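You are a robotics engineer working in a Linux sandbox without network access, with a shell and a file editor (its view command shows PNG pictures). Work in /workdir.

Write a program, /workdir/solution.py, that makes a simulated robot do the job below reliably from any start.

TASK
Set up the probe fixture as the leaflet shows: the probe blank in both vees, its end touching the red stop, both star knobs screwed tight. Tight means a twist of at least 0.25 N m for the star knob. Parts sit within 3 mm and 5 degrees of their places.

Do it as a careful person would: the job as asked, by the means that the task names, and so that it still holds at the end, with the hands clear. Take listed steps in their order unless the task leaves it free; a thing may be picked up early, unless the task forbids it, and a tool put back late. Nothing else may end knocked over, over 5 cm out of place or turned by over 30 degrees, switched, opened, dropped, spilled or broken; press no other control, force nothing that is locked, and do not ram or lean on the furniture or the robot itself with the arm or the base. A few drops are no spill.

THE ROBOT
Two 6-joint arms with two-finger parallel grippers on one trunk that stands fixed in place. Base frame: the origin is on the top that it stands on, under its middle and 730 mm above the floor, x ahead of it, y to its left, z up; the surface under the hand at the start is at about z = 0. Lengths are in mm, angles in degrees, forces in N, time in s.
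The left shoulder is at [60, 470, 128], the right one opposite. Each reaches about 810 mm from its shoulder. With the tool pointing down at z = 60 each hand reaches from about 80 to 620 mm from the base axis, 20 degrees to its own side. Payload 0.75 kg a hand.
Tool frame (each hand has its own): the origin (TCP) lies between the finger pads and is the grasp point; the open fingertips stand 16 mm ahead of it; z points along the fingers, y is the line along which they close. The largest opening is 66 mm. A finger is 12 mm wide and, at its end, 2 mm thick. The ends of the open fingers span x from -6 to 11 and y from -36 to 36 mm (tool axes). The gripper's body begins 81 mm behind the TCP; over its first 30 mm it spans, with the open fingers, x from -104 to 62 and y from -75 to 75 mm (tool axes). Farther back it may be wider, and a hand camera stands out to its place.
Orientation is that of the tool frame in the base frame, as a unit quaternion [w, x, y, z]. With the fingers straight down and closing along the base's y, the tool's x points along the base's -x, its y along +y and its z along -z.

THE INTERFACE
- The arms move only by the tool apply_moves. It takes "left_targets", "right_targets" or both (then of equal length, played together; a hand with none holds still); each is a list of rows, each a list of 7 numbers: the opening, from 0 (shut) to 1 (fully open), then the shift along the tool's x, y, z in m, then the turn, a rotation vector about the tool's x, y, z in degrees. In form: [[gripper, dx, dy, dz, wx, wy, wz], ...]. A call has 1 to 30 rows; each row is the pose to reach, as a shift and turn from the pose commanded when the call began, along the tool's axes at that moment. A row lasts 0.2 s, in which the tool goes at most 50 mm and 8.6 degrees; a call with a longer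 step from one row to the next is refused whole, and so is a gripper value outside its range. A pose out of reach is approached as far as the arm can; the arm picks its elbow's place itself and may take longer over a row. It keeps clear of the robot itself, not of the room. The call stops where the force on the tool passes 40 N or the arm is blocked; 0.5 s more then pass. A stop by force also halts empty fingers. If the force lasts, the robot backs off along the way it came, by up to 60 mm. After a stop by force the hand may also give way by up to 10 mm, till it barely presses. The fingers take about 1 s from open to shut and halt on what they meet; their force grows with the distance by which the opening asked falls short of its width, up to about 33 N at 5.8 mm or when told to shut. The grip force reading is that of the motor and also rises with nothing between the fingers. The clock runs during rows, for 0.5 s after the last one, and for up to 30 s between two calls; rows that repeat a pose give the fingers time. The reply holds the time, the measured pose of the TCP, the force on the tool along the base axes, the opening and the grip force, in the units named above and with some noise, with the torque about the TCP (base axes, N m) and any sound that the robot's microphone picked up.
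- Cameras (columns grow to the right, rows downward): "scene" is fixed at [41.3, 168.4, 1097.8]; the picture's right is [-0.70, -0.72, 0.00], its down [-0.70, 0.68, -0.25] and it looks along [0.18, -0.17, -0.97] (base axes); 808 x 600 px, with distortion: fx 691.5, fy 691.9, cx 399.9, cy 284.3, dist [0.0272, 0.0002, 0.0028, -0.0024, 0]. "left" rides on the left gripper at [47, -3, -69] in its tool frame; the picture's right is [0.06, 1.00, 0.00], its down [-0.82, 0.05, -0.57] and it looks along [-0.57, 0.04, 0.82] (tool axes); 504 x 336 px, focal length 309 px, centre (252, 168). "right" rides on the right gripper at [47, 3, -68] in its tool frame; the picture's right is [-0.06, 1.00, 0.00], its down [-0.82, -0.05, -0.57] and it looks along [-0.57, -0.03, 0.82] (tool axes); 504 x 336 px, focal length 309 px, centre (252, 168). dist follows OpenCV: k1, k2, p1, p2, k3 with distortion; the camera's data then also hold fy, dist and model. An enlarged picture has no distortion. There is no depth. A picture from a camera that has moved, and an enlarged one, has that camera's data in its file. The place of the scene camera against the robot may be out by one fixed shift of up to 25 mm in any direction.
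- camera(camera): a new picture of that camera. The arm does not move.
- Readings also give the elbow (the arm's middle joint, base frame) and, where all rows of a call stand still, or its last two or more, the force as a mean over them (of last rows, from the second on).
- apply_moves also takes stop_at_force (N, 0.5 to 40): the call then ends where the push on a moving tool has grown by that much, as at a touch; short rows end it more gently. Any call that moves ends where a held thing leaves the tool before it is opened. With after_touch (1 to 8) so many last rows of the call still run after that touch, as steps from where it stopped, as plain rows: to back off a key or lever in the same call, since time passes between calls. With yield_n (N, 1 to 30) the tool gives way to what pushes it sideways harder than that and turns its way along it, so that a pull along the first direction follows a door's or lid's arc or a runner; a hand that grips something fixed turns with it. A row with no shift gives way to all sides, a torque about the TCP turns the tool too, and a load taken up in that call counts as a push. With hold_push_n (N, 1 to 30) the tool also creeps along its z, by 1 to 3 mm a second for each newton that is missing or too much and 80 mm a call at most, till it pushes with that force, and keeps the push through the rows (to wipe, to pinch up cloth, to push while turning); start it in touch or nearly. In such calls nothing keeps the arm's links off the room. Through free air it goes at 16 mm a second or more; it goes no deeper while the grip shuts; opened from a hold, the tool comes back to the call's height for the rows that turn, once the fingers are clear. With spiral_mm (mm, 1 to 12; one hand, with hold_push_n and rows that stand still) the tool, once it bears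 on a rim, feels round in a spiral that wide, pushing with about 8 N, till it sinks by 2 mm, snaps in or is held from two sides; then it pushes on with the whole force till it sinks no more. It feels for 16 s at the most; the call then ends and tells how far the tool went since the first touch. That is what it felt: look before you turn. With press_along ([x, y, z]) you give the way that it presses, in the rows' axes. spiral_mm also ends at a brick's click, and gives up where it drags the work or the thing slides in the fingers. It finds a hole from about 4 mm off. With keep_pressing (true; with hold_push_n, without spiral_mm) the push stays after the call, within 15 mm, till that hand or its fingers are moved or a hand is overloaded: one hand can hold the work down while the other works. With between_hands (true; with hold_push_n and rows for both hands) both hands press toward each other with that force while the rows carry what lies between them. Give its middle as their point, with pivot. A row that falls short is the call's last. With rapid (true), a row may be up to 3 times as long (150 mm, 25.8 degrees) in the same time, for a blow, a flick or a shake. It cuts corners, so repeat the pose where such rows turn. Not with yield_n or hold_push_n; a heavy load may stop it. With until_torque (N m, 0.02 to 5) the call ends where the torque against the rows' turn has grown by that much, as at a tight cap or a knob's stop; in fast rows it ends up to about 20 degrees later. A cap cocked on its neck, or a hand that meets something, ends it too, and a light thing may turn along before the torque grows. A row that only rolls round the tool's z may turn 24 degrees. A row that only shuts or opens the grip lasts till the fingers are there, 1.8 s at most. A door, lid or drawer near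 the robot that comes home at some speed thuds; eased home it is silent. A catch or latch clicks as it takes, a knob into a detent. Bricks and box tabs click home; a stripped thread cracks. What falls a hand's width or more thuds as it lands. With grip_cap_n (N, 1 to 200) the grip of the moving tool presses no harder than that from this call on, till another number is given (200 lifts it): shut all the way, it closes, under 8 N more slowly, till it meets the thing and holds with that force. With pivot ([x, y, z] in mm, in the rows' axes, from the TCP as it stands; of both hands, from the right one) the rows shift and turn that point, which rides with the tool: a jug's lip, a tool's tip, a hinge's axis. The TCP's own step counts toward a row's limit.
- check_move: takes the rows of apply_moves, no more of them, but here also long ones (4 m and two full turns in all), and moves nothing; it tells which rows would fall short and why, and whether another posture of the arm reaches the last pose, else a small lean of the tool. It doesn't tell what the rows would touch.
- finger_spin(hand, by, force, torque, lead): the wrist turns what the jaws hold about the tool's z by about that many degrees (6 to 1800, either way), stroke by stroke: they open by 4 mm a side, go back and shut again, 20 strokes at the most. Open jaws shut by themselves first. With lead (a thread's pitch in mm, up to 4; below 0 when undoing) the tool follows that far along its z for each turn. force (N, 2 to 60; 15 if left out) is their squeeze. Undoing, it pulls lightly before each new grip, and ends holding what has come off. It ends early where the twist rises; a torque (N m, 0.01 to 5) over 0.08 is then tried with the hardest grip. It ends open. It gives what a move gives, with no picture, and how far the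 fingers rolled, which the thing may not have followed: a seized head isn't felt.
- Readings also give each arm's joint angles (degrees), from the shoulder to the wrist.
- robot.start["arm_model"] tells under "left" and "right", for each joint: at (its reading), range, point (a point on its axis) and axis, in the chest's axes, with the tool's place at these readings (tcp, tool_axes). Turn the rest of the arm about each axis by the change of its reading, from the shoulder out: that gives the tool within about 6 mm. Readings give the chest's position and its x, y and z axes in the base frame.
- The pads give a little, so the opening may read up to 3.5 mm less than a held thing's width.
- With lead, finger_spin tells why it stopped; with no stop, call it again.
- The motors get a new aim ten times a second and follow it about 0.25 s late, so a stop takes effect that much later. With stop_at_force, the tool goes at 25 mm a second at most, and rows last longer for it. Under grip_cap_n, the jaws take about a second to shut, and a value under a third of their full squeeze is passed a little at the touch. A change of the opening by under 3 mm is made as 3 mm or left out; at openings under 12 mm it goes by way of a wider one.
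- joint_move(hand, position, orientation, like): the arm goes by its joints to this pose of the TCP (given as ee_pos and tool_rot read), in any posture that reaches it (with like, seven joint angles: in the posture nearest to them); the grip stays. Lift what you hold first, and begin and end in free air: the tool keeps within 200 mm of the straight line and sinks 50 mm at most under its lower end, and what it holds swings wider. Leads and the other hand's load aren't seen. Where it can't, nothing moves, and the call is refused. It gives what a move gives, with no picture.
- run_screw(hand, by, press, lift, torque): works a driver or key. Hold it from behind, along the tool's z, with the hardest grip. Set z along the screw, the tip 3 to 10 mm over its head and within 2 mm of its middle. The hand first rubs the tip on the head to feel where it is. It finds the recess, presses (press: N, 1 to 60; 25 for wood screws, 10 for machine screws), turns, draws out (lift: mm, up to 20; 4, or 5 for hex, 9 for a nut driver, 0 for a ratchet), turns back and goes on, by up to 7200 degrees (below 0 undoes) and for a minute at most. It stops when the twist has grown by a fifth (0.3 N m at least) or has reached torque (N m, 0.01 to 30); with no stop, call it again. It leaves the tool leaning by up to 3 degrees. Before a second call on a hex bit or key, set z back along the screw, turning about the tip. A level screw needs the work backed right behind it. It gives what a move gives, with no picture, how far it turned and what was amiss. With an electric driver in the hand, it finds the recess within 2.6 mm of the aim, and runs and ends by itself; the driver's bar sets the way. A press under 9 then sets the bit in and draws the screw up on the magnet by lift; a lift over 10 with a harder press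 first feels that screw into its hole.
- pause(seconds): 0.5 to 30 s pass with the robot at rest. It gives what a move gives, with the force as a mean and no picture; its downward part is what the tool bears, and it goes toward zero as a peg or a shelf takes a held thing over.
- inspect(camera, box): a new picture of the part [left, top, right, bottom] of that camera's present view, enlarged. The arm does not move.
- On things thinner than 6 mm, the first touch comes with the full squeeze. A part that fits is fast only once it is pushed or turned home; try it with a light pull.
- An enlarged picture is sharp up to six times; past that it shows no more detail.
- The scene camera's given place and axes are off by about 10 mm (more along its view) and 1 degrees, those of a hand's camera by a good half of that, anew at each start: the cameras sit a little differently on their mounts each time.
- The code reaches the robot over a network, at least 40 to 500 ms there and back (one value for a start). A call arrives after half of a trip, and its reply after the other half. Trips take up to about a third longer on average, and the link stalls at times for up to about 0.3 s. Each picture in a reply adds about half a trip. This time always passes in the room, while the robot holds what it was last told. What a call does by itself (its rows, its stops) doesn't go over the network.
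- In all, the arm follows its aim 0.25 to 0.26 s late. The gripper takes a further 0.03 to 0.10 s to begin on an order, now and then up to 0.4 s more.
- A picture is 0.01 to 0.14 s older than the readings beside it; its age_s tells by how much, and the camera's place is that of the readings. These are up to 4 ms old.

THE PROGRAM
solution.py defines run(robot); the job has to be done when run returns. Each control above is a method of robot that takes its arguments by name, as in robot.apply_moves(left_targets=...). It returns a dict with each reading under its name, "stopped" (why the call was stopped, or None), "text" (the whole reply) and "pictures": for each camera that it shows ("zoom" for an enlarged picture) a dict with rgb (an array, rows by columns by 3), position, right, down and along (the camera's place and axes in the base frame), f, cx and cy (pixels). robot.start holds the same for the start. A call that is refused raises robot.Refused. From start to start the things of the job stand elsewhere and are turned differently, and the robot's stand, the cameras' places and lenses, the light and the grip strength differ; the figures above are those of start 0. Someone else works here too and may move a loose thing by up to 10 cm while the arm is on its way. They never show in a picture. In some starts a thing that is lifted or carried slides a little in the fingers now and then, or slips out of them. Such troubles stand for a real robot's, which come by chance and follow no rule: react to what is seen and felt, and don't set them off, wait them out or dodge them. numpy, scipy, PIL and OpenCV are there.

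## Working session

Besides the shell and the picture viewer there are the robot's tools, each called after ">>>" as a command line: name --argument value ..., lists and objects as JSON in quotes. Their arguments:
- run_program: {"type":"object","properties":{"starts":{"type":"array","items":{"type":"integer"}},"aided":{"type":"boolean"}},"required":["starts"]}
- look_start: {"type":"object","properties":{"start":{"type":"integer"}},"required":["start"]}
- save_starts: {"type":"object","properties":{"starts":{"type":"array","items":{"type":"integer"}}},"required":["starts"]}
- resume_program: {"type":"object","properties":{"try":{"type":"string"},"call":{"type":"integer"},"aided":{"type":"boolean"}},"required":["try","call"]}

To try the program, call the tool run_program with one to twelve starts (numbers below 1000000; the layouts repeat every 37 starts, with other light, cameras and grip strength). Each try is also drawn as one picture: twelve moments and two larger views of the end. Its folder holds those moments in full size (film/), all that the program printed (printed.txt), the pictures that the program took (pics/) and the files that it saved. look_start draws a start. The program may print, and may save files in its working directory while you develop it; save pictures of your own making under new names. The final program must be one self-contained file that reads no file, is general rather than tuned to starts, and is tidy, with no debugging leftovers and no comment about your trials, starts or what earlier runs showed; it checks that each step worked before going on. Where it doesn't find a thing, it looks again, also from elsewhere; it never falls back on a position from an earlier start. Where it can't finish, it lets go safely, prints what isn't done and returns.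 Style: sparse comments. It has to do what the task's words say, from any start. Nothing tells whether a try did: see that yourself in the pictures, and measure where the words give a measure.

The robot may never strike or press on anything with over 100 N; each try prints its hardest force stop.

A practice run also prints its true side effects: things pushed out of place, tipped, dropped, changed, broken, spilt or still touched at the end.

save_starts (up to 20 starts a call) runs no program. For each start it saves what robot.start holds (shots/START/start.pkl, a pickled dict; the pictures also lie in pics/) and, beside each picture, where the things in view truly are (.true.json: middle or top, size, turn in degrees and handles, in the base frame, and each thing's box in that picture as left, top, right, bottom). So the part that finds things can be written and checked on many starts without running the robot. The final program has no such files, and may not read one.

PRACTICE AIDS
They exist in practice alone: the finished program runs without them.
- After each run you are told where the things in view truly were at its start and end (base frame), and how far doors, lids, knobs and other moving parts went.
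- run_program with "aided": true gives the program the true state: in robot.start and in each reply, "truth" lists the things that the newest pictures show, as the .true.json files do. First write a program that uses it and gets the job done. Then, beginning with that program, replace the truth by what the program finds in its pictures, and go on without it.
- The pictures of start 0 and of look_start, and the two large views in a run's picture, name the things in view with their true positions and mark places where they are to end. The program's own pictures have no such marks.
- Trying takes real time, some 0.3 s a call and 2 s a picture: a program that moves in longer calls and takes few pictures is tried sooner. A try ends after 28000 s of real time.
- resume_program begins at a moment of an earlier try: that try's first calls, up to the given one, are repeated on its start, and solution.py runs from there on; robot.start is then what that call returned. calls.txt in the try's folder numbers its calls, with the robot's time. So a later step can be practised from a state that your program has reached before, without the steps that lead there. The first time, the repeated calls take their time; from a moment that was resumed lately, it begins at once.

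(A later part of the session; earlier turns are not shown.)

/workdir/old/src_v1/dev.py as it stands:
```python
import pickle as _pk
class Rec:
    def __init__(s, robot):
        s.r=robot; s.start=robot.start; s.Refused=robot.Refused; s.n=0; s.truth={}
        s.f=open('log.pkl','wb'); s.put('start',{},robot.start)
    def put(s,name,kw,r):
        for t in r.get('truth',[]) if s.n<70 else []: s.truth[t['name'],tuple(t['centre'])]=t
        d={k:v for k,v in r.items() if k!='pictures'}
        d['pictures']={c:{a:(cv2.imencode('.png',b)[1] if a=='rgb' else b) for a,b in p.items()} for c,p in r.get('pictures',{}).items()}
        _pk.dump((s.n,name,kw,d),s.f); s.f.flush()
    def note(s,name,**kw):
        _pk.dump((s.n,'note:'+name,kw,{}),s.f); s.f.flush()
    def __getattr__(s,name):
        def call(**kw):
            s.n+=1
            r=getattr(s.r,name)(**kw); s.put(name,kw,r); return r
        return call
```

```bash
cd /workdir && cat src/g_arm.py src/h_motion.py src/dev.py
```

```text
class Mishap(Exception):
    """A step went wrong in a way that looking again may mend."""


class Arm:
    """One arm, steered in true poses; its commands lead the joints by their friction."""

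    IDLE = np.array([0.035, 0.05, 0.06, 0.2, 0.2, 0.2])

    def __init__(self, robot, side):
        self.robot, self.side = robot, side
        self.rig = Rig(robot.start, side)
        self.chain, self.sign = self.rig.chain, 1 if side == "left" else -1
        self.grip, self.held = 1.0, None
        self.take(robot.start)
        self.aim, self.bias, self.gain = self.q, np.zeros(6), np.ones(6)

    def take(self, reply):
        self.reply = reply
        self.q = self.chain.inverse(read_pose(reply, self.side))
        self.width = reply[self.side + "_width"]

    @property
    def pose(self):
        return self.rig.true_pose(self.q)

    def lead(self, q, way):
        """The command at which the joints stop at q when they come that way."""
        load = self.rig.weight_torques(q)[0]
        band = np.array([0.13, 0.3 + 0.12 * max(load, 0), 0.44, 0.14, 0.2, 0.16])
        return q - [0, band[1] + 0.08, 0.41, 0, 0.05, 0] - self.bias + way * band

    def rebase(self):
        """After a stop the robot's command is unknown; a move by the joints sets it anew."""
        self.aim, self.gain = self.lead(self.q, 0), np.ones(6)
        T = self.chain.forward(self.aim)
        x, y, z, w = Rotation.from_matrix(T[:3, :3]).as_quat().tolist()
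        try:
            self.take(self.robot.joint_move(hand=self.side, position=T[:3, 3].tolist(), orientation=[w, x, y, z],
                                            like=list(self.reply[self.side + "_joint angles"])))
            self.gain = np.full(6, 0.4)
        except self.robot.Refused:
            pass

    def rows(self, poses):
        back = inv(self.chain.forward(self.aim))
        return {self.side + "_targets": [[self.grip, *(D[:3, 3] / 1000).tolist(), *rotvec(D[:3, :3]).tolist()] for D in back @ poses]}

    def send(self, aims):
        for k in range(0, len(aims), 30):
            some = aims[k:k + 30]
            self.take(self.robot.apply_moves(**self.rows(np.array([self.chain.forward(q) for q in some]))))
            self.aim = some[-1]
            if self.reply["stopped"] or "short by" in self.reply["text"]:
                trouble = self.reply["stopped"] or "out of reach"
                self.rebase()
                raise Mishap(f"the {self.side} arm was stopped: {trouble}")

    def reaches(self, *poses):
        """Asks the robot whether it gets to these poses without meeting itself."""
        line = np.linspace(self.q, self.rig.joints_for(poses[0]), 4)[1:-1]
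        rows = self.rows(np.array([self.chain.forward(q) for q in [*line, *map(self.rig.joints_for, poses)]]))
        return "fall short" not in self.robot.check_move(**rows)["text"]

    def steps(self, a, b, pace):
        """Rows from one joint vector to another, at most pace millimetres each."""
        n = 1
        while True:
            rows = np.linspace(a, b, n + 1)
            poses = [self.chain.forward(q) for q in rows]
            moves = [inv(A) @ B for A, B in zip(poses, poses[1:])]
            over = max(max(np.linalg.norm(D[:3, 3]) / pace, np.linalg.norm(rotvec(D[:3, :3])) / 8.3) for D in moves)
            if over <= 1:
                return list(rows[1:])
            n = max(n + 1, int(n * over))

    def follow(self, path, pace=45.0, rest=1, free=True):
        """Moves through joint vectors; the first row takes up the slack, and moves in free air teach the bias."""
        ways = [np.sign(b - a) * (np.abs(b - a) > self.IDLE) for a, b in zip([self.q, *path], path)]
        rows = self.steps(self.aim, self.lead(self.q, ways[0]), 45)
        for q, way in zip(path, ways):
            rows += self.steps(rows[-1], self.lead(q, way), pace)
        self.send(rows + rows[-1:] * rest)
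        note('move', side=self.side, target=path[-1], q=self.q, aim=self.aim, way=ways[-1], free=free and rest, bias=self.bias.copy(), held=self.held and self.held.kind.name, load=self.rig.weight_torques(self.q))  #D
        if free and rest:
            moved = ways[-1] != 0
            self.bias += moved * self.gain * np.clip(self.q - path[-1], -3 * self.gain, 3 * self.gain)
            self.gain = np.where(moved, np.maximum(0.6 * self.gain, 0.3), self.gain)

    def straight(self, T, start=None):
        start = self.pose if start is None else start
        d, turn = T[:3, 3] - start[:3, 3], rotvec(T[:3, :3] @ start[:3, :3].T)
        n = int(np.linalg.norm(d) / 25) + 1
        return [self.rig.joints_for(frame(rot(turn * k / n) @ start[:3, :3], start[:3, 3] + d * k / n)) for k in range(1, n + 1)]

    def slide(self, T, pace=20.0, free=True):
        self.follow(self.straight(T), pace, 1, free)

    def place(self, T, point=FINGERTIP, pace=6.0, free=True):
        """A short move that puts a point of the tool where T has it; wrist joints that are near enough stay."""
        q = self.rig.joints_for(T)
        q[3:] = np.where(np.abs(q - self.q) < self.IDLE, self.q, q)[3:]
        origins, axes, _ = self.chain.links(q)
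        J = np.radians(np.cross(axes[:3], apply(T, point) - origins[:3])).T
        q[:3] += np.linalg.solve(J.T @ J + 0.01 * np.eye(3), J.T @ (apply(T, point) - apply(self.rig.true_pose(q), point)))
        self.follow([q], pace, 1, free)
        return apply(self.pose, point) - apply(T, point)

    def open_to(self, width):
        self.grip = float(np.clip(width / FULL_WIDTH, 0, 1))
        self.send([self.aim] * 2)

    def look(self, point=None, span=60.0):
        """A picture, enlarged about a point to that many millimetres of height if one is given."""
        if point is None:
            return View(self.rig, self.robot.camera(camera=self.side)["pictures"][self.side], self.width)
        c = apply(inv(self.rig.camera_pose(self.q)), point)
        half = np.clip(span / 2 * LENS / max(c[2], 1), 28, 168) * np.array([1.5, 1])
        middle = np.clip(c[:2] / max(c[2], 1) * LENS + [252, 168], half, [504, 336] - half)
        box = np.round([*(middle - half), *(middle + half)]).astype(int).tolist()
        return View(self.rig, self.robot.inspect(camera=self.side, box=box)["pictures"]["zoom"], self.width)


FINGER_HULL = np.array([(x0 + (x1 - x0) * u, y, z)
                        for x0, x1, y0, y1, z in ((-1.6, 8.4, 0, 1.6, 16), (-3, 9.2, 0.4, 3.4, 12), (-5.2, 10.4, 1, 6, 6), (-8, 12, 1.8, 9.6, -2),
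                                                  (-11.7, 14, 2.8, 14, -12), (-16, 16.4, 4, 19.5, -24), (-22, 20, 5, 27, -40), (-32, 32, 6, 42, -60))
                        for u in np.linspace(0, 1, 5) for y in (y0, (y0 + y1) / 2, y1)])
BODY_HULL = np.array([(x, y, -81) for x in np.linspace(-104, 62, 9) for y in np.linspace(-75, 75, 8)]
                     + [(x, y, -125) for x in (-104, -20, 66) for y in (-75, 0, 75)]
                     + [(x, y, z) for x, z in ((34, -72), (60, -60)) for y in (-22, 0, 22)]
                     + [(x, y, -220) for x in (-55, 55) for y in (-55, 55)])
SELF_PROBES = np.array([(0, 38, -42), (0, -38, -42), (0, 0, -120)], float)
SIGHT_LINE = unit([-0.36, 0, 0.93])
WALL_ROOM, LEEWAY = 68.0, (14, 11, 8, 6)


def elbow_room(arm, poses):
    """Roughly how far the gripper is from where the robot stops to spare its own base and mast."""
    X = SELF_PROBES @ np.swapaxes(poses[..., :3, :3], -1, -2) + poses[..., None, :3, 3]
    d = X - arm.chain.shoulder * [1, 1, 0] - np.minimum(X[..., 2:], [[25], [25], [150]]) * UP
    return np.minimum((np.linalg.norm(d, axis=-1) - [148, 148, 160]).min(-1), np.linalg.norm(X[..., :2], axis=-1).min(-1) - 125)


def posture_cost(arm, poses):
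    """How awkward each pose is for the arm; infinite where it cannot be taken."""
    q = arm.rig.rough_joints(poses)
    margin, overhang, room = arm.chain.margin(q), arm.chain.overhang(q), elbow_room(arm, poses)
    tilt = np.degrees(np.arccos(np.clip(-poses[..., 2, 2], -1, 1)))
    cost = (tilt / 35) ** 2 + 2 * ramp(margin, 16, 3) ** 2 + ramp(overhang, 40, WALL_ROOM) + (q[..., 5] / 400) ** 2 + 3 * ramp(room, 28, -10)
    return np.where((margin > 3) & (overhang < WALL_ROOM) & (tilt < 58) & (room > -10), cost, np.inf)


def crowding_cost(terrain, poses, openings):
    """How near the gripper comes to other things; infinite where it would touch them."""
    R, p = poses[:, :3, :3].transpose(0, 2, 1), poses[:, None, :3, 3]
    half = FINGER_HULL + np.minimum(openings, FULL_WIDTH)[:, None, None] * [0, 0.5, 0]
    F, B = np.concatenate([half, half * [1, -1, 1]], 1) @ R + p, BODY_HULL @ R + p
    tight, near, loose = ((F[..., 2] - terrain.under(F, margin)).min(1) for margin in (0, 2, 6))
    body = (B[..., 2] - terrain.under(B, 12)).min(1)
    cost = 0.6 * ramp(tight, 2.5, 0.5) + 2.5 * (near < 0.1) + 0.8 * (loose < 0.1) + 1.5 * ramp(body, 12, 1)
    return np.where((tight > 0.1) & (body > 1) & (np.abs(B[..., 1]).max(1) < 600), cost, np.inf)


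def retreat(poses):
    """The way up that keeps the open fingers beside the part."""
    y = poses[..., :3, 1]
    way = UP - y * y[..., 2:]
    return way / (np.linalg.norm(way, axis=-1, keepdims=True) + 1e-9)


def approach_cost(terrain, poses, openings):
    return np.maximum(crowding_cost(terrain, poses, openings), crowding_cost(terrain, shifted(poses, 12 * retreat(poses)), openings))


def opening_for(terrain, tool, width):
    """As wide as the room beside the part allows."""
    openings = width + np.array(LEEWAY, float)
    cost = approach_cost(terrain, np.array([tool] * len(LEEWAY)), openings) + 0.3 * np.arange(len(LEEWAY))
    return openings[cost.argmin() if np.isfinite(cost).any() else -1]


def tool_costs(arm, terrain, poses, widths, rise, tried=48):
    """Cost of gripper poses (rows: grasps, columns: likenesses) that are come to from so far above."""
    cost = np.full(poses.shape[:2], np.inf)
    upright = (poses[..., 2, 2] < -0.53) & (np.abs(poses[..., 2, 1]) < 0.62)
    at = poses[upright]
    cost[upright] = posture_cost(arm, at) + 0.3 * posture_cost(arm, shifted(at, UP * rise)) + 12 * at[:, 2, 1] ** 2
    np.put_along_axis(cost, cost.argsort(1)[:, tried:], np.inf, 1)
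    i, j = np.nonzero(np.isfinite(cost))
    for k in range(0, len(i), 200):
        some = i[k:k + 200], j[k:k + 200]
        cost[some] += approach_cost(terrain, poses[some], widths[some[0]] + LEEWAY[-1])
    return cost


class Station:
    """A pose of a part, with each arm's best cost and tool pose there for every grasp."""

    def __init__(self, arms, terrain, part, T, holds, toll=0.0):
        self.T, self.toll = T, toll
        grasps, widths, flaws = holds
        poses = (part.kind.levelled(T) @ part.kind.likenesses)[None] @ grasps[:, None]
        costs = np.array([tool_costs(arm, terrain, poses, widths, 45, 2 if toll else 48) for arm in arms])
        for arm, tool in part.banned:
            alike = (np.einsum("...ij,ij", poses[..., :3, :3], tool[:3, :3]) > 2.9) & (np.linalg.norm(poses[..., :3, 3] - tool[:3, 3], axis=-1) < 15)
            costs += 6 * alike * np.array([other is arm for other in arms])[:, None, None]
        self.costs = costs.min(2) + flaws / 2
        self.tools = poses[np.arange(len(poses)), costs.argmin(2)]


def relay_stations(arms, terrain, mat, part, holds):
    """Ways to set a part down on the bare mat."""
    kind, stations = part.kind, []
    room = cv2.distanceTransform(np.uint8((terrain.height == 0) & (cv2.blur(mat, (3, 3)) > 0.3)), cv2.DIST_L2, 5) * terrain.CELL
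    X = terrain.grid()[::5, ::5].reshape(-1, 3)
    X = X[(X[:, 0] > 110) & (X[:, 0] < 520) & (np.abs(X[:, 1]) < 400) & (room[terrain.cells(X)] > min(kind.shape.radius, 30) + 8)]
    tolls = 3 + 2 * ramp(room[terrain.cells(X)], kind.shape.radius + 40, kind.shape.radius)
    for k in spaced(X, -tolls - np.abs(X[:, 1]) / 400 - np.abs(X[:, 0] - 280) / 800, 60, 10):
        for R, risk in zip(kind.rests, kind.risks):
            for yaw in range(0, 1 if kind.round and abs(R[2, 2]) > 0.99 else 180 if kind in (PIN, BLANK) else 360, 45):
                T = frame(rot([0, 0, yaw]) @ R)
                T = shifted(T, X[k] - apply(T, kind.shape.centre) * [1, 1, 0] - kind.lowest(T) * UP)
                if room[terrain.cells(apply(T, kind.shape.corners))].min() > 8:
                    stations.append(Station(arms, terrain, part, T, holds, tolls[k] + risk))
    return stations


def plan_transfer(arms, terrain, mat, part, seat):
    """The first move of the cheapest way to the seat, by way of the mat if need be: arm, grasp, tool pose and goal."""
    holds = part.kind.grasps, part.kind.widths, part.kind.flaws
    stations = [Station(arms, terrain, part, T, holds) for T in (part.T, seat)]
    if (stations[0].costs + stations[1].costs).min() > 8:
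        stations += relay_stations(arms, terrain, mat, part, holds)
    costs = np.array([station.costs.ravel() for station in stations])
    links = np.array([(row + costs).min(1) for row in costs]) + [station.toll for station in stations]
    left = np.where(np.arange(len(stations)) == 1, 0, np.inf)
    for _ in range(3):
        left[2:] = (links + left).min(1)[2:]
    total = links[0] + left
    if not np.isfinite(total.min()):
        raise Mishap(f"no way was found to bring the {part.kind.name} to its place")
    goal = stations[total.argmin()]
    a, grasp = np.unravel_index((stations[0].costs + goal.costs).argmin(), goal.costs.shape)
    log('plan', part.kind.name, arms[a].side, 'cost %.1f' % total.min(), 'tilts %.0f %.0f' % tuple(angle_between(s.tools[a, grasp][:3, 2], -UP) for s in (stations[0], goal)), 'relay' * (goal is not stations[1]), goal.T[:3, 3])  #D
    return arms[a], grasp, stations[0].tools[a, grasp], goal.T


def raised(arm, T, level):
    """The pose with the fingertips lifted to a level, drawn in if that is out of reach."""
    T = shifted(T, UP * max(0, level - apply(T, FINGERTIP)[2]))
    inward = unit((arm.chain.shoulder - T[:3, 3]) * [1, 1, 0])
    while arm.rig.rough_joints(T)[2] - arm.chain.crook < 14:
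        T = shifted(T, 4 * inward)
    return T


def route(arm, terrain, T):
    """Joint vectors that lead the gripper, and what it holds, over everything to T."""
    half = FINGER_HULL[::7] + [0, max(arm.width, arm.grip * FULL_WIDTH) / 2, 0]
    hull = np.vstack([half, half * [1, -1, 1], BODY_HULL] + ([] if arm.held is None else [apply(arm.held.T, arm.held.kind.shape.skin[::17])]))
    start, best = arm.pose, (-np.inf,)
    for level, detour in ((0, 0), (70, 0), (100, 0), (125, 0), (150, 0), (190, 0), (125, 1), (190, 1)):
        a, b = raised(arm, start, level), raised(arm, T, level)
        stops = [arm.rig.joints_for(a), arm.rig.joints_for(b)]
        if detour:
            stops.insert(1, np.r_[(stops[0][0] + stops[1][0]) / 2, -8, 98, 0, 90, (stops[0][5] + stops[1][5]) / 2])
        line = np.concatenate([np.linspace(p, q, 16) for p, q in zip(stops, stops[1:])])
        poses = np.array([arm.rig.true_pose(q) for q in line])
        X, room = hull @ poses[:, :3, :3].transpose(0, 2, 1) + poses[:, None, :3, 3], elbow_room(arm, poses)
        slack = min((X[..., 2] - terrain.under(X, 14)).min() - 16, WALL_ROOM + 3 - arm.chain.overhang(line).max(),
                    room.min() - min(room[0], room[-1], 25) + 2, 0)
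        if slack > best[0]:
            best = slack, a, b, stops
        if slack == 0:
            break
    _, a, b, stops = best
    up = arm.straight(a) if np.linalg.norm(a - start) > 3 else []
    down = arm.straight(T, b) if np.linalg.norm(b - T) > 0.1 else []
    return up + stops[1:] + down


def viewpoints(arm, terrain, point, distance, count, taken=()):
    """Tool poses that show a point from well separated sides."""
    axes = np.array([tool_axes(yaw, lean) for yaw in range(0, 360, 15) for lean in (-30, -15, -5, 10, 25, 40)])
    poses = np.tile(np.eye(4), (len(axes), 1, 1))
    poses[:, :3, :3], rays = axes, axes @ SIGHT_LINE
    poses[:, :3, 3] = point - rays * distance - axes @ arm.rig.mount[:3, 3]
    cost = 0.4 * posture_cost(arm, poses) + crowding_cost(terrain, shifted(poses, -22 * UP), np.full(len(poses), FULL_WIDTH))
    P = point - rays * np.arange(25, 90, 4)[:, None, None]
    cost += 3 * (P[..., 2] < terrain.under(P, 6)).any(0) + ((rays[:, 2] + 0.86) / 0.14) ** 2 * 0.3 + np.where(elbow_room(arm, poses) > 22, 0, np.inf)
    q, last, chosen, used = arm.rig.rough_joints(poses), arm.q, [], [unit(point - view.eye) for view in taken]
    for _ in range(count):
        total = cost + np.abs(q - last).max(1) / 200 + sum(5 * ramp(np.degrees(np.arccos(np.clip(rays @ ray, -1, 1))), 42, 0) for ray in used)
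        k = total.argmin()
        if np.isfinite(total[k]):
            chosen.append(poses[k])
            used.append(rays[k])
            last = q[k]
    return chosen
import pickle as _pk, sys as _sys
np.set_printoptions(suppress=True,linewidth=250,precision=2)
_R=None
class Rec:
    def __init__(s, robot):
        global _R; _R=s
        s.r=robot; s.start=robot.start; s.Refused=robot.Refused; s.n=0; s.t=0; s.truth={}; s.mis=[]
        s.f=open('log.pkl','wb'); s.txt=open('log.txt','w'); s.put('start',{},robot.start)
    def put(s,name,kw,r):
        s.t=r.get('time_s',s.t)
        for t in r.get('truth',[]): s.truth[t['name'],tuple(t['centre'])]=(s.n,t)
        d={k:v for k,v in r.items() if k not in('pictures','truth')}
        d['pictures']={c:{a:(cv2.imencode('.png',b)[1] if a=='rgb' else b) for a,b in p.items()} for c,p in r.get('pictures',{}).items()}
        _pk.dump((s.n,name,kw,d),s.f); s.f.flush()
        if r.get('sound') or 'sound' in r.get('text',''): log('SOUND',[l for l in r['text'].split('\n') if 'sound' in l])
    def __getattr__(s,name):
        def call(**kw):
            s.n+=1
            r=getattr(s.r,name)(**kw); s.put(name,kw,r); return r
        return call
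def note(name,**kw):
    if _R: _pk.dump((_R.n,'note:'+name,kw,{}),_R.f)
def log(*a):
    if not _R: return print(*a)
    print('%d|%.0f'%(_R.n,_R.t),*a,file=_R.txt,flush=True)
    if a[0]=='MISHAP': _R.mis.append('%d %s'%(_R.n,str(a[1])[:60]))
def snap(arm,point,kind,T): pass
def truth_gap(scene,part):
    pl=[t for n,t in _R.truth.values() if t['name']=='tooling plate'] if _R else []
    if not pl: return ''
    G=scene.plate.T@inv(frame(rot([0,0,pl[-1]['yaw']]),[*pl[-1]['centre'][:2],0]))
    d=[np.linalg.norm(apply(G,t['centre'])-part.centre) for n,t in _R.truth.values() if part.kind.name.split()[-1] in t['name']]
    return 'T%.0f'%min(d or [999])
def finish():
    import resource
    print('t %.0f cpu %.0f MB %d'%(_R.t,time.process_time(),resource.getrusage(0).ru_maxrss/1024),_R.mis[:6])
```

```bash
cd /workdir && cat src/i_scene.py
```

```text
SURVEY = [(480, 140, 180, -10), (480, 160, -170, -25), (260, 100, 150, -10), (260, 460, -120, -10), (420, 460, -90, -10), (460, 450, -60, -10),
          (140, 260, -90, -25), (180, 420, 0, -10), (140, 140, 0, -10), (340, 140, 30, -10), (300, 20, 0, -10), (420, 260, 60, -10),
          (460, 300, 90, -10), (260, -20, 90, -25), (180, 140, 90, -10), (380, 380, 150, -10)]
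EASIEST_FIRST = [VEE, BLANK, PIN, STOP, SETTER, STRAP, KNOB, POST, WASHER]
LIKELY, SURE = 0.3, 0.42


class Unfinished(Exception):
    """The job cannot be brought to its end."""


class Scene:
    """What the arms have seen of the table, and the ways to see more."""

    def __init__(self, robot):
        self.arms = [Arm(robot, side) for side in ("left", "right")]
        self.calibration = Calibration([arm.rig for arm in self.arms])
        self.boards, self.plate, self.parts, self.busy = [], None, [], None
        self.random = np.random.default_rng(0)
        self.leaflets = [frame(rot([0, 0, -90]), [455, y, 0]) for y in (-110, 150)]
        self.rebuild()

    def rebuild(self):
        marks = self.boards + [self.plate] * bool(self.plate)
        things = [(shape, mark.T @ T) for mark in marks for shape, T in FURNISHINGS[mark.name]] + [(LEAFLET, T) for T in self.leaflets]
        things += [(shape, frame(p=arm.chain.shoulder * [1, 1, 0])) for arm in self.arms for shape in (ARM_FOOT, ARM_COLUMN)]
        self.bare = Terrain(marks, things + [(POLE, frame())])

    def terrain(self, without=None):
        carried = [arm.held.part for arm in self.arms if arm.held]
        return self.bare.with_parts(part for part in self.parts if part is not without and part not in carried and part.score >= SURE)

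    def travel(self, arm, T, rest=2):
        """Moves over the things; the other arm makes room first."""
        if self.busy not in (None, arm):
            self.park(self.busy)
        self.busy = arm
        arm.follow(route(arm, self.terrain(), T), rest=rest)

    def park(self, arm):
        self.busy = None
        arm.follow(route(arm, self.terrain(), frame(tool_axes(0), [320, 430 * arm.sign, 220])), rest=0)

    def sweep(self, arm, scatter=0):
        """Pictures of an arm's half of the table."""
        views, arm.grip = [], 1.0
        for x, y, yaw, lean in SURVEY:
            dx, dy, turn = self.random.uniform(-scatter, scatter, 3)
            T = frame(tool_axes(yaw * arm.sign + turn, lean), [min(x + dx, 480), min(y + dy, 460) * arm.sign, 195])
            if np.isfinite(posture_cost(arm, T)):
                with contextlib.suppress(Mishap):
                    self.travel(arm, T)
                    views.append(arm.look())
        return views

    def circle(self, arm, point, distance, count, span=None, taken=()):
        """Pictures of a point from several sides."""
        views = []
        if not arm.held:
            arm.grip = 1.0
        for T in viewpoints(arm, self.terrain(), point, distance, count, taken):
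            self.travel(arm, T)
            views.append(arm.look(point, span) if span else arm.look())
        if not views:
            raise Mishap("no place was found to look from")
        return views

    def nearest_arm(self, point):
        reach = [abs(np.linalg.norm((point - arm.chain.shoulder)[:2]) - 300) - 150 * (arm is self.busy) for arm in self.arms]
        return self.arms[int(np.argmin(reach))]

    def find_board(self, arm):
        for scatter in (0, 25, 25):
            views = self.sweep(arm, scatter)
            learn_mat_colour(views)
            board = Landmark(arm.side, BOARD_HALF, BOARD_TOP, is_wood)
            board.search(views, (200, 500), sorted((150 * arm.sign, 450 * arm.sign)), range(-24, 25, 3))
            self.calibration.settle(views, (40, 25, 14, 8, 4, 3), [board])
            log('board', board.place, board.agreement(views))  #D
            if board.agreement(views) > 0.5:
                self.boards.append(board)
                return views
            self.calibration.forget(views)
            arm.rig.set_errors(0 * arm.rig.errors)
        raise Unfinished(f"the {arm.side} board of parts was not found")

    def find_plate(self, views):
        """Finds the plate anew; what is fitted to it moves along."""
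        old, plate, terrain = self.plate, plate_mark(), self.terrain()
        if old is None:
            plate.search(views, (150, 470), (-200, 220), range(0, 180, 4))
        else:
            plate.search(views, old.place[0] + [-120, 120], old.place[1] + [-120, 120], old.place[2] + np.arange(-60, 61, 4))
        self.calibration.settle(views, (20, 10, 6), [plate])
        if old is None:
            shades = []
            for _ in range(2):
                plate.place[2] += 180
                holes = apply(plate.T, np.c_[HOLES, np.full(len(HOLES), PLATE_TOP - 1)])
                shades.append(np.mean(np.concatenate([view.tones(view.project(holes))[view.clear(view.project(holes)), 0] for view in views])))
            plate.place[2] += 180 * (shades[0] < shades[1])
        self.calibration.settle(views, (4, 3, 2), [plate])
        log('plate', plate.place, plate.agreement(views))  #D
        if plate.agreement(views) < 0.4:
            self.calibration.sightings = {key: seen for key, seen in self.calibration.sightings.items() if key[1] is not plate}
            return False
        for part in self.parts:
            if part.seat is not None:
                part.T = plate.T @ inv(old.T) @ part.T
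        self.plate = plate
        self.rebuild()
        return True

    def check_plate(self, arm, view):
        """Ties the arm to the plate by one more picture; tells whether the plate was where it had been."""
        cover = self.terrain().hides
        log('  plate agreement %.2f' % self.plate.agreement([view], cover))  #D
        if self.plate.agreement([view], cover) > 0.45:
            self.calibration.measure([view], 2, [self.plate], cover)
            self.calibration.solve(0.5, 1)
            return True
        for distance in (230, 290):
            views = self.circle(arm, self.plate.T[:3, 3] + PLATE_TOP * UP, distance, 4)
            if self.plate.agreement(views, cover) > 0.6:
                self.calibration.settle(views + [view], (4, 2), [self.plate], cover)
                return False
            if self.find_plate(views):
                return False
        raise Unfinished("the plate was lost from sight")

    def find_fingers(self, arm):
        for point in [self.plate.T[:3, 3]] + [board.T[:3, 3] for board in self.boards if board.name == arm.side] * 2:
            views = self.circle(arm, point + PLATE_TOP * UP, 190, 3)
            self.calibration.settle(views, (4, 2), self.boards + [self.plate], self.terrain().hides)
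            shots = views[-1:]
            for width in (36, 10):
                arm.open_to(width)
                arm.send([arm.aim])
                shots.append(arm.look())
            misfit = arm.rig.locate_fingers(shots + [arm.look(apply(arm.pose, FINGERTIP), 30)])
            log('fingers', misfit, (arm.rig.bracket @ inv(arm.rig.mount))[:3, 3])  #D
            if misfit < 0.7:
                return views
        raise Unfinished(f"the {arm.side} camera did not show its fingers clearly")

    def survey(self):
        for arm in self.arms[::-1]:
            arm.rebase()
            self.park(arm)
        sweeps = {arm.side: self.find_board(arm) for arm in self.arms}
        views = sweeps["left"] + sweeps["right"]
        for arm in self.arms:
            if self.find_plate(views):
                break
            views += self.sweep(arm, 25)
        if not self.plate:
            raise Unfinished("the plate was not found")
        self.calibration.settle(views, (3, 2), self.boards + [self.plate])
        self.mat = ground_map(views, is_mat)
        self.leaflets = [find_leaflet(self.bare, ground_map(views, is_paper), self.mat)]
        self.rebuild()
        for arm in self.arms[::-1]:
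            self.find_fingers(arm)
        for view in views:
            view.refresh()
        X = self.bare.grid()
        for kind in EASIEST_FIRST:
            half = (X[..., 1] * (1 if kind.side == "left" else -1) > 30) & (self.mat < 0.85) & (self.bare.floor < PLATE_TOP)
            self.spot(kind, sweeps[kind.side], X[half], len(kind.seats))
        for view in views:
            view.gaps = view.plain = None

    def spot(self, kind, views, ground, count):
        """Notes the parts of a kind that some wide pictures suggest."""
        ground = ground[(ground[:, 0] > 50) & (ground[:, 0] < 610) & (np.abs(ground[:, 1]) < 530)]
        found = Search(kind, views, self.terrain(), 0.35).find(ground, 14000)
        known = [part.centre for part in self.parts if part.score >= SURE]
        found = [part for part in found if part.score > LIKELY / 2 and all(np.linalg.norm(part.centre - c) > 7 for c in known)][:count + 2]
        log('spot', kind.name, [(part.centre.round().tolist(), round(angle_between(part.T[:3, 2], UP)), round(part.score, 2), truth_gap(self, part)) for part in found])  #D
        for part in found[count:]:
            part.score = min(part.score, SURE - 0.01)
        self.parts += found

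    def around(self, point, radius):
        X = self.bare.grid()
        return X[np.linalg.norm((X - point)[..., :2], axis=-1) < radius]

    def examine(self, part):
        """Looks closely at a part; tells whether it is there, and if so leaves it measured."""
        kind, arm = part.kind, self.nearest_arm(part.centre)
        points = apply(part.T, [(0, 0, 25), (0, 0, 174)]) if kind is BLANK else [part.centre]
        views = [view for point in points for view in self.circle(arm, point, 150, 2, min(2 * kind.shape.radius + 40, 120))]
        for more in (True, False):
            search = Search(kind, views, self.terrain(part))
            best = max(search.find(self.around(part.centre, 16), 4000, [part.T]), key=lambda found: found.evidence)
            best = search.judged(fitted(kind, best.T, views, search.terrain))
            log('examine', kind.name, best.centre, 'moved', best.centre - part.centre, 'tilt %.0f score %.2f' % (angle_between(best.T[:3, 2], UP), best.score), truth_gap(self, best))  #D
            note('fit', kind=kind.name, T=best.T, cams=[view.T for view in views])  #D
            if not more or best.score < LIKELY / 2 or best.score > 0.55 and best.T[2, 2] > 0.999:
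                break
            views += self.circle(arm, best.centre, 140, 1, min(2 * kind.shape.radius + 30, 120), views)
        if best.score >= SURE:
            part.T, part.score, part.views = best.T, best.score, views
        return best.score >= SURE

    def locate(self, kind):
        """A loose part of a kind, measured; the search widens from where one was last seen to the whole table."""
        sweeps = sorted(self.arms, key=lambda arm: arm.side != kind.side) * 2
        for _ in range(30):
            loose = [part for part in self.parts if part.kind is kind and part.seat is None]
            if loose:
                part = max(loose, key=lambda part: part.score + bool(part.views) + part.handled)
                if part.views or self.examine(part):
                    return part
                self.parts.remove(part)
                if part.score >= SURE:
                    views = self.circle(self.nearest_arm(part.centre), part.centre, 250, 5)
                    self.spot(kind, views, self.around(part.centre, 135), 1)
            elif sweeps:
                self.spot(kind, self.sweep(sweeps.pop(0), 25), self.bare.grid().reshape(-1, 3), 1)
            else:
                break
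        raise Unfinished(f"a {kind.name} was not found")
```

```bash
cd /workdir && cat src/j_job.py
```

```text
STOP_SHORT, KNOB_PITCH, KNOB_TORQUE = 4.0, 1.25, 0.4


class Load:
    """A part in the fingers: its pose in tool axes, and the likeness by which the grasp was planned."""

    def __init__(self, part, T, likeness, width):
        self.part, self.kind, self.T, self.likeness, self.width = part, part.kind, T, likeness, width

    @property
    def holds(self):
        return inv(self.T @ self.likeness)[None], np.array([self.width]), np.zeros(1)


class Job(Scene):
    def gauge(self, arm):
        """Measures the part in the fingers, where it may have slid."""
        load, shape = arm.held, arm.held.kind.shape
        if arm.width < load.width - 5:
            raise Mishap(f"the {load.kind.name} left the fingers")
        view = arm.look(apply(arm.pose @ load.T, shape.centre), min(2.2 * shape.radius + 10, 100))
        view.set_pose(arm.rig.mount)
        prior = information(0.7, 1.5, 0.7, 1.2, 0.4, 1.2)
        poses = [fit_pose(shape, load.T, [view], (2, 1.2, 0.8, 0.5), prior)]
        search, spread = Search(load.kind, [view]), np.array([0, 1, 0, 1, 0, 1])
        d = self.random.normal(0, [1, 14, 1, 4, 1, 4], (1500, 6)) * spread
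        R, p = search.as_guesses(load.T)
        poses += [fit_pose(shape, T, [view], (1, 0.6), prior) for T in search.refine(turns(d[:, :3]) @ R, p + d[:, 3:], 10, spread)]
        shares = np.array([support(shape, T, [view])[0] for T in poses])
        best = (shares - 0.1 * (np.arange(len(poses)) > 0)).argmax()
        log('  gauge', best, shares, apply(poses[best], load.kind.point) - apply(load.T, load.kind.point), rotvec(poses[best][:3, :3] @ load.T[:3, :3].T), 'w %.1f' % arm.width)  #D
        note('fit', kind=load.kind.name, T=poses[best], cams=[view.T])  #D
        if shares[best] > 0.25:
            load.T = poses[best]
        elif arm.width < max(load.width - 4, 0.8):
            raise Mishap(f"the {load.kind.name} is not in the fingers")

    def reach_for(self, arm, part, tool, width):
        """Brings the open fingers round a part."""
        kind, terrain, grasp = part.kind, self.terrain(part), inv(part.T) @ tool
        if not arm.reaches(shifted(tool, 40 * retreat(tool)), tool):
            part.banned.append((arm, tool))
            raise Mishap(f"the {kind.name} is out of reach that way")
        arm.grip = min(opening_for(terrain, tool, width) / FULL_WIDTH, 1)
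        self.travel(arm, shifted(tool, 40 * retreat(tool)))
        for height in (40, 14):
            view = arm.look(part.centre, min(2 * kind.shape.radius + 20, 110))
            views, part.views = part.views + [view], []
            T = fitted(kind, part.T, views, terrain)
            share = support(kind.shape, T, [view], terrain.hides)[0]
            log('  near', height, apply(T, kind.shape.centre) - part.centre, 'share %.2f' % share)  #D
            note('fit', kind=kind.name, T=T, cams=[view.T])  #D
            if share < 0.25 and height == 40:
                raise Mishap(f"the {kind.name} is no longer where it was")
            part.T, part.views = T, views
            tool = part.T @ grasp
            if height == 40:
                arm.place(shifted(tool, 24 * retreat(tool)), pace=12)
                arm.place(shifted(tool, 14 * retreat(tool)))
        arm.place(shifted(tool, 5 * retreat(tool)), free=False)
        error = arm.place(tool, free=False)
        log('  at grasp', error, 'opening %.0f' % (arm.grip * 66))  #D
        part.views = []
        if error[2] > 2.5:
            part.banned.append((arm, tool))
            raise Mishap(f"the fingers met something beside the {kind.name}")

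    def pick(self, arm, part, grasp, tool):
        kind, width = part.kind, part.kind.widths[grasp]
        likeness = inv(part.T) @ tool @ inv(kind.grasps[grasp])
        part.handled = True
        self.reach_for(arm, part, tool, width)
        arm.open_to(0)
        T = inv(arm.pose) @ part.T
        pinch, across = apply(T @ likeness, kind.pinches[grasp]), (T @ likeness @ kind.grasps[grasp])[:3, 1]
        log('  shut w %.1f' % arm.width, 'off %.1f' % pinch[1], np.degrees(np.cross(across, [0, 1, 0])))  #D
        if not width - 5 < arm.width < width + 3:
            part.banned.append((arm, tool))
            raise Mishap(f"the fingers did not close on the {kind.name} as they should")
        arm.held = Load(part, nudged(T, np.r_[np.degrees(np.cross(across, [0, 1, 0])), 0, -pinch[1], 0], pinch), likeness, width)
        arm.gain = np.maximum(arm.gain, 0.6)
        arm.slide(shifted(arm.pose, 50 * UP), 12)
        self.gauge(arm)

    def release(self, arm):
        """Opens just wide enough and draws the fingers up."""
        load = arm.held
        load.part.T, arm.held = arm.pose @ load.T, None
        arm.open_to(opening_for(self.terrain(load.part), arm.pose, load.width))
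        arm.gain = np.maximum(arm.gain, 0.6)
        arm.slide(shifted(arm.pose, 45 * retreat(arm.pose)), 12)

    def hover(self, arm, goal, rise):
        """Carries the load to above a goal; returns the likeness of the goal that suits the arm."""
        load = arm.held
        for _ in range(4):
            station = Station([arm], self.terrain(), load.part, goal, load.holds)
            tool = station.tools[0, 0]
            if not np.isfinite(station.costs[0, 0]):
                break
            if arm.reaches(shifted(tool, rise * UP), tool):
                self.travel(arm, shifted(tool, rise * UP))
                return inv(goal) @ tool @ load.T
            load.part.banned.append((arm, tool))
        raise Mishap(f"the {load.kind.name} cannot be put down as it is held")

    def set_down(self, arm, goal):
        goal = goal @ self.hover(arm, goal, 25)
        self.gauge(arm)
        tool, point = goal @ inv(arm.held.T), apply(arm.held.T, arm.held.kind.shape.centre)
        for height in (12, 4):
            arm.place(shifted(tool, height * UP), point)
        error = arm.place(shifted(tool, -0.6 * UP), point, 3, False)
        log('  set down', error)  #D
        self.release(arm)

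    def insert(self, arm, seat):
        """Lowers the load onto its mate, feeling round for it where it does not go in."""
        load, kind = arm.held, arm.held.kind
        for _ in range(3):
            likeness = self.hover(arm, self.plate.T @ seat, kind.entry + 20)
            if self.check_plate(arm, arm.look()):
                break
        else:
            likeness = self.hover(arm, self.plate.T @ seat, kind.entry + 20)
        goal = self.plate.T @ seat @ likeness
        for k, offset in enumerate([np.zeros(3)] * 2 + [2 * heading(a) for a in (0, 180, 60, 240, 120, 300)]):
            if k < 2 or k % 2 == 0:
                self.gauge(arm)
            tool, point = shifted(goal, offset) @ inv(load.T), apply(load.T, kind.point)
            for _ in range(3):
                arm.place(shifted(tool, (kind.entry + 10) * UP), point)
                error = arm.place(shifted(tool, (kind.entry + 3) * UP), point)
                log('  over', error)  #D
                if np.hypot(*error[:2]) < 0.8:
                    break
            snap(arm, apply(arm.pose, point), kind, arm.pose @ load.T)  #D
            error = arm.place(shifted(tool, max(kind.entry - 4, 0) * UP), point, 3, False)
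            log('  in', k, error, arm.reply[arm.side + '_ft_force'])  #D
            if error[2] < 2:
                break
            arm.slide(shifted(arm.pose, 16 * UP), 8)
        else:
            raise Mishap(f"the {kind.name} would not go in")
        for turn in (0, 2.5, -2.5, 5, -5):
            tool = nudged(shifted(goal, offset), np.r_[turn * UP, 0, 0, 0], apply(goal, kind.point)) @ inv(load.T)
            for height in (10, 5, -1):
                if apply(arm.pose, point)[2] - apply(tool, point)[2] > height + 2.5 or height < 0:
                    error = arm.place(shifted(tool, height * UP), point, 5, False)
                    log('  down', turn, height, error, arm.reply[arm.side + '_ft_force'])  #D
                    if error[2] > 2.8:
                        break
            if error[2] <= 2.8:
                break
            arm.place(shifted(arm.pose, 3 * UP), point, 3, False)
        if kind is BLANK:
            self.push_to_stop(arm, STOP_SHORT)
        self.release(arm)

    def push_to_stop(self, arm, gap):
        start, way = arm.pose, self.plate.T[:3, 0]
        error = arm.place(shifted(start, (gap + 3) * way + 0.3 * UP), pace=2, free=False)
        log('  pushed', error @ way, error, arm.reply[arm.side + '_ft_force'])  #D

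    def measure_seated(self, arm, part, seat):
        """Looks at a part on its mate; returns how high over its seat it stands, or None if it is not there."""
        kind, terrain, span = part.kind, self.terrain(part), min(2 * part.kind.shape.radius + 25, 110)
        goal = self.plate.T @ seat
        goal = goal @ min(kind.likenesses, key=lambda L: np.linalg.norm(goal @ L - part.T)) if kind is not KNOB else frame(part.T[:3, :3], goal[:3, 3])
        views = [arm.look(apply(goal, kind.shape.centre), span)]
        for _ in range(2):
            views += self.circle(arm, apply(goal, kind.shape.centre), 140, 1, span, views)
            spins = spun(42)[:6] if kind is KNOB else [frame()]
            trials = [shifted(goal @ L, height * UP) for height in np.arange(0, kind.entry + 10 * (kind is KNOB) + 1, 2.0) for L in spins]
            trials.sort(key=lambda T: -support(kind.shape, T, views, terrain.hides)[0])
            trials = [fit_pose(kind.shape, T, views, (1.5, 1, 0.6), information(1, 1, 3, 1, 1, 1.5), terrain.hides) for T in trials[:5] + [goal]]
            shares = [support(kind.shape, T, views, terrain.hides)[0] for T in trials]
            T = trials[int(np.argmax(shares))]
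            off, tilt = apply(T, kind.point) - apply(goal, kind.point), np.linalg.norm(rotvec(T[:3, :3] @ goal[:3, :3].T)[:2])
            log('  seated', kind.name, off, 'tilt %.1f' % tilt, np.array(shares))  #D
            note('fit', kind=kind.name, T=T, cams=[view.T for view in views])  #D
            if max(shares) > 0.35:
                part.T, part.views = T, views
                return max(off[2], np.hypot(*off[:2]) - 1.5 - 4 * (kind is BLANK), tilt - 2.5)
        part.views = []
        return None

    def recover(self, arm):
        """Sets down what the arm still holds and lifts it clear."""
        for _ in range(3):
            with contextlib.suppress(Mishap):
                load = arm.held
                if load and arm.width > max(load.width - 5, 0.8):
                    arm.slide(shifted(arm.pose, 35 * UP), 10, False)
                    self.gauge(arm)
                    stations = relay_stations([arm], self.terrain(), self.mat, load.part, load.holds)
                    self.set_down(arm, min(stations, key=lambda station: station.costs[0, 0] + station.toll).T)
                break
        if arm.held:
            part, T, arm.held = arm.held.part, arm.pose @ arm.held.T, None
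            part.T = shifted(T, (self.bare.floor[self.bare.cells(T[:3, 3])] - part.kind.lowest(T)) * UP)
        with contextlib.suppress(Mishap):
            if arm.grip == 0:
                arm.open_to(arm.width + 12)
            if apply(arm.pose, FINGERTIP)[2] < 100:
                arm.slide(shifted(arm.pose, 40 * retreat(arm.pose)), 12, False)

    def install(self, kind, seat):
        aim = shifted(seat, [-STOP_SHORT * (kind is BLANK), 0, 0])
        for _ in range(12):
            try:
                part = self.locate(kind)
                goal = self.plate.T @ aim
                arm, grasp, tool, target = plan_transfer(self.arms, self.terrain(part), self.mat, part, goal)
                self.pick(arm, part, grasp, tool)
                if target is not goal:
                    self.set_down(arm, target)
                    continue
                self.insert(arm, aim)
                height = self.measure_seated(arm, part, seat)
                if height is not None and height < (4 if kind is KNOB else 1.6):
                    part.seat, part.views, part.banned = seat, [], []
                    return part
            except Mishap as mishap:
                log('MISHAP', mishap)  #D
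                for part in self.parts:
                    part.views, part.handled = [], part.handled and "no way" not in str(mishap)
                if self.busy:
                    self.recover(self.busy)
        raise Unfinished(f"a {kind.name} could not be put in its place")

    def gap_to_stop(self, blank):
        stop = next(part for part in self.parts if part.kind is STOP and part.seat is not None)
        point = apply(self.plate.T @ blank.seat, [0, 0, 199])
        views = self.circle(self.nearest_arm(point), point, 130, 2, 36)
        stop.T = fit_pose(STOP.shape, stop.T, views, (1, 0.6, 0.4), information(0.5, 0.5, 1, 1, 1, 0.5), self.terrain(stop).hides)
        ends = []
        for short in np.arange(0, 6):
            T = shifted(self.plate.T @ blank.seat, -short * self.plate.T[:3, 0])
            T = fit_pose(BLANK.shape, T, views, (1, 0.6, 0.4), information(0.2, 0.2, 0.2, 1, 1, 0.5), self.terrain(blank).hides)
            ends.append((support(BLANK_END, T, views)[0], np.linalg.norm((apply(T, [0, 0, 199]) - apply(stop.T, [0, 0, 33]))[:2]) - 9.95))
        log('gap', np.array(ends).T)  #D
        note('fit', kind=BLANK.name, T=T, cams=[view.T for view in views])  #D
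        return max(ends)[1]

    def tighten(self, knob):
        seat = shifted(knob.seat, (KNOB_SEAT - THREAD_START) * UP)
        for _ in range(4):
            try:
                terrain, best = self.terrain(knob), (np.inf,)
                for arm in self.arms:
                    out = azimuth(knob.centre - arm.chain.shoulder)
                    for lean in (0, 3, 6):
                        axes = [rot(-lean * heading(out + 90)) @ tool_axes(out + yaw) for yaw in range(0, 360, 15)]
                        tools = np.array([frame(R, apply(knob.T, [0, 0, 13]) - 16 * R[:, 2]) for R in axes])
                        crowding = np.minimum(crowding_cost(terrain, shifted(tools, -8 * UP), np.full(len(tools), 50.0)), 10)
                        cost = posture_cost(arm, tools) + ndimage.uniform_filter1d(crowding, 13, mode="wrap") + lean / 2
                        cost += (arm.rig.rough_joints(tools)[:, 5] / 120) ** 2
                        best = min(best, (cost.min(), arm, tools[cost.argmin()]), key=lambda choice: choice[0])
                if not np.isfinite(best[0]):
                    break
                cost, arm, tool = best
                log('tighten', arm.side, cost, arm.rig.rough_joints(tool))  #D
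                knob.views = knob.views or self.circle(arm, knob.centre, 140, 1, 70)
                self.reach_for(arm, knob, tool, 39)
                for _ in range(4):
                    arm.take(arm.robot.finger_spin(hand=arm.side, by=1800, lead=KNOB_PITCH, torque=KNOB_TORQUE))
                    log('  spin', arm.reply['stopped'], apply(arm.pose, FINGERTIP) - apply(tool, FINGERTIP), arm.q, arm.reply['text'][-260:])  #D
                    if arm.reply["stopped"]:
                        break
                tight = "torque" in (arm.reply["stopped"] or "")
                arm.grip = arm.width / FULL_WIDTH
                arm.open_to(58)
                arm.rebase()
                arm.slide(shifted(arm.pose, 45 * UP), 12)
                height = self.measure_seated(arm, knob, seat)
                if tight and height is not None and height < 1.5:
                    return
            except Mishap as mishap:
                log('MISHAP', mishap)  #D
                self.recover(self.busy)
        raise Unfinished("a star knob could not be screwed tight")


BLANK_END = turned([(2, 196), (2, 199)])


def run(robot):
    robot = Rec(robot)  #D
    job = Job(robot)
    try:
        job.survey()
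        for kind in STEPS:
            for seat in kind.seats:
                part = job.install(kind, seat)
                if kind is BLANK:
                    job.gap_to_stop(part)
                if kind is KNOB:
                    job.tighten(part)
        print("The probe fixture is set up.")
    except Unfinished as reason:
        print(f"Not finished: {reason}.")
    for arm in job.arms:
        with contextlib.suppress(Mishap):
            job.recover(arm)
            job.park(arm)
    finish()  #D
```

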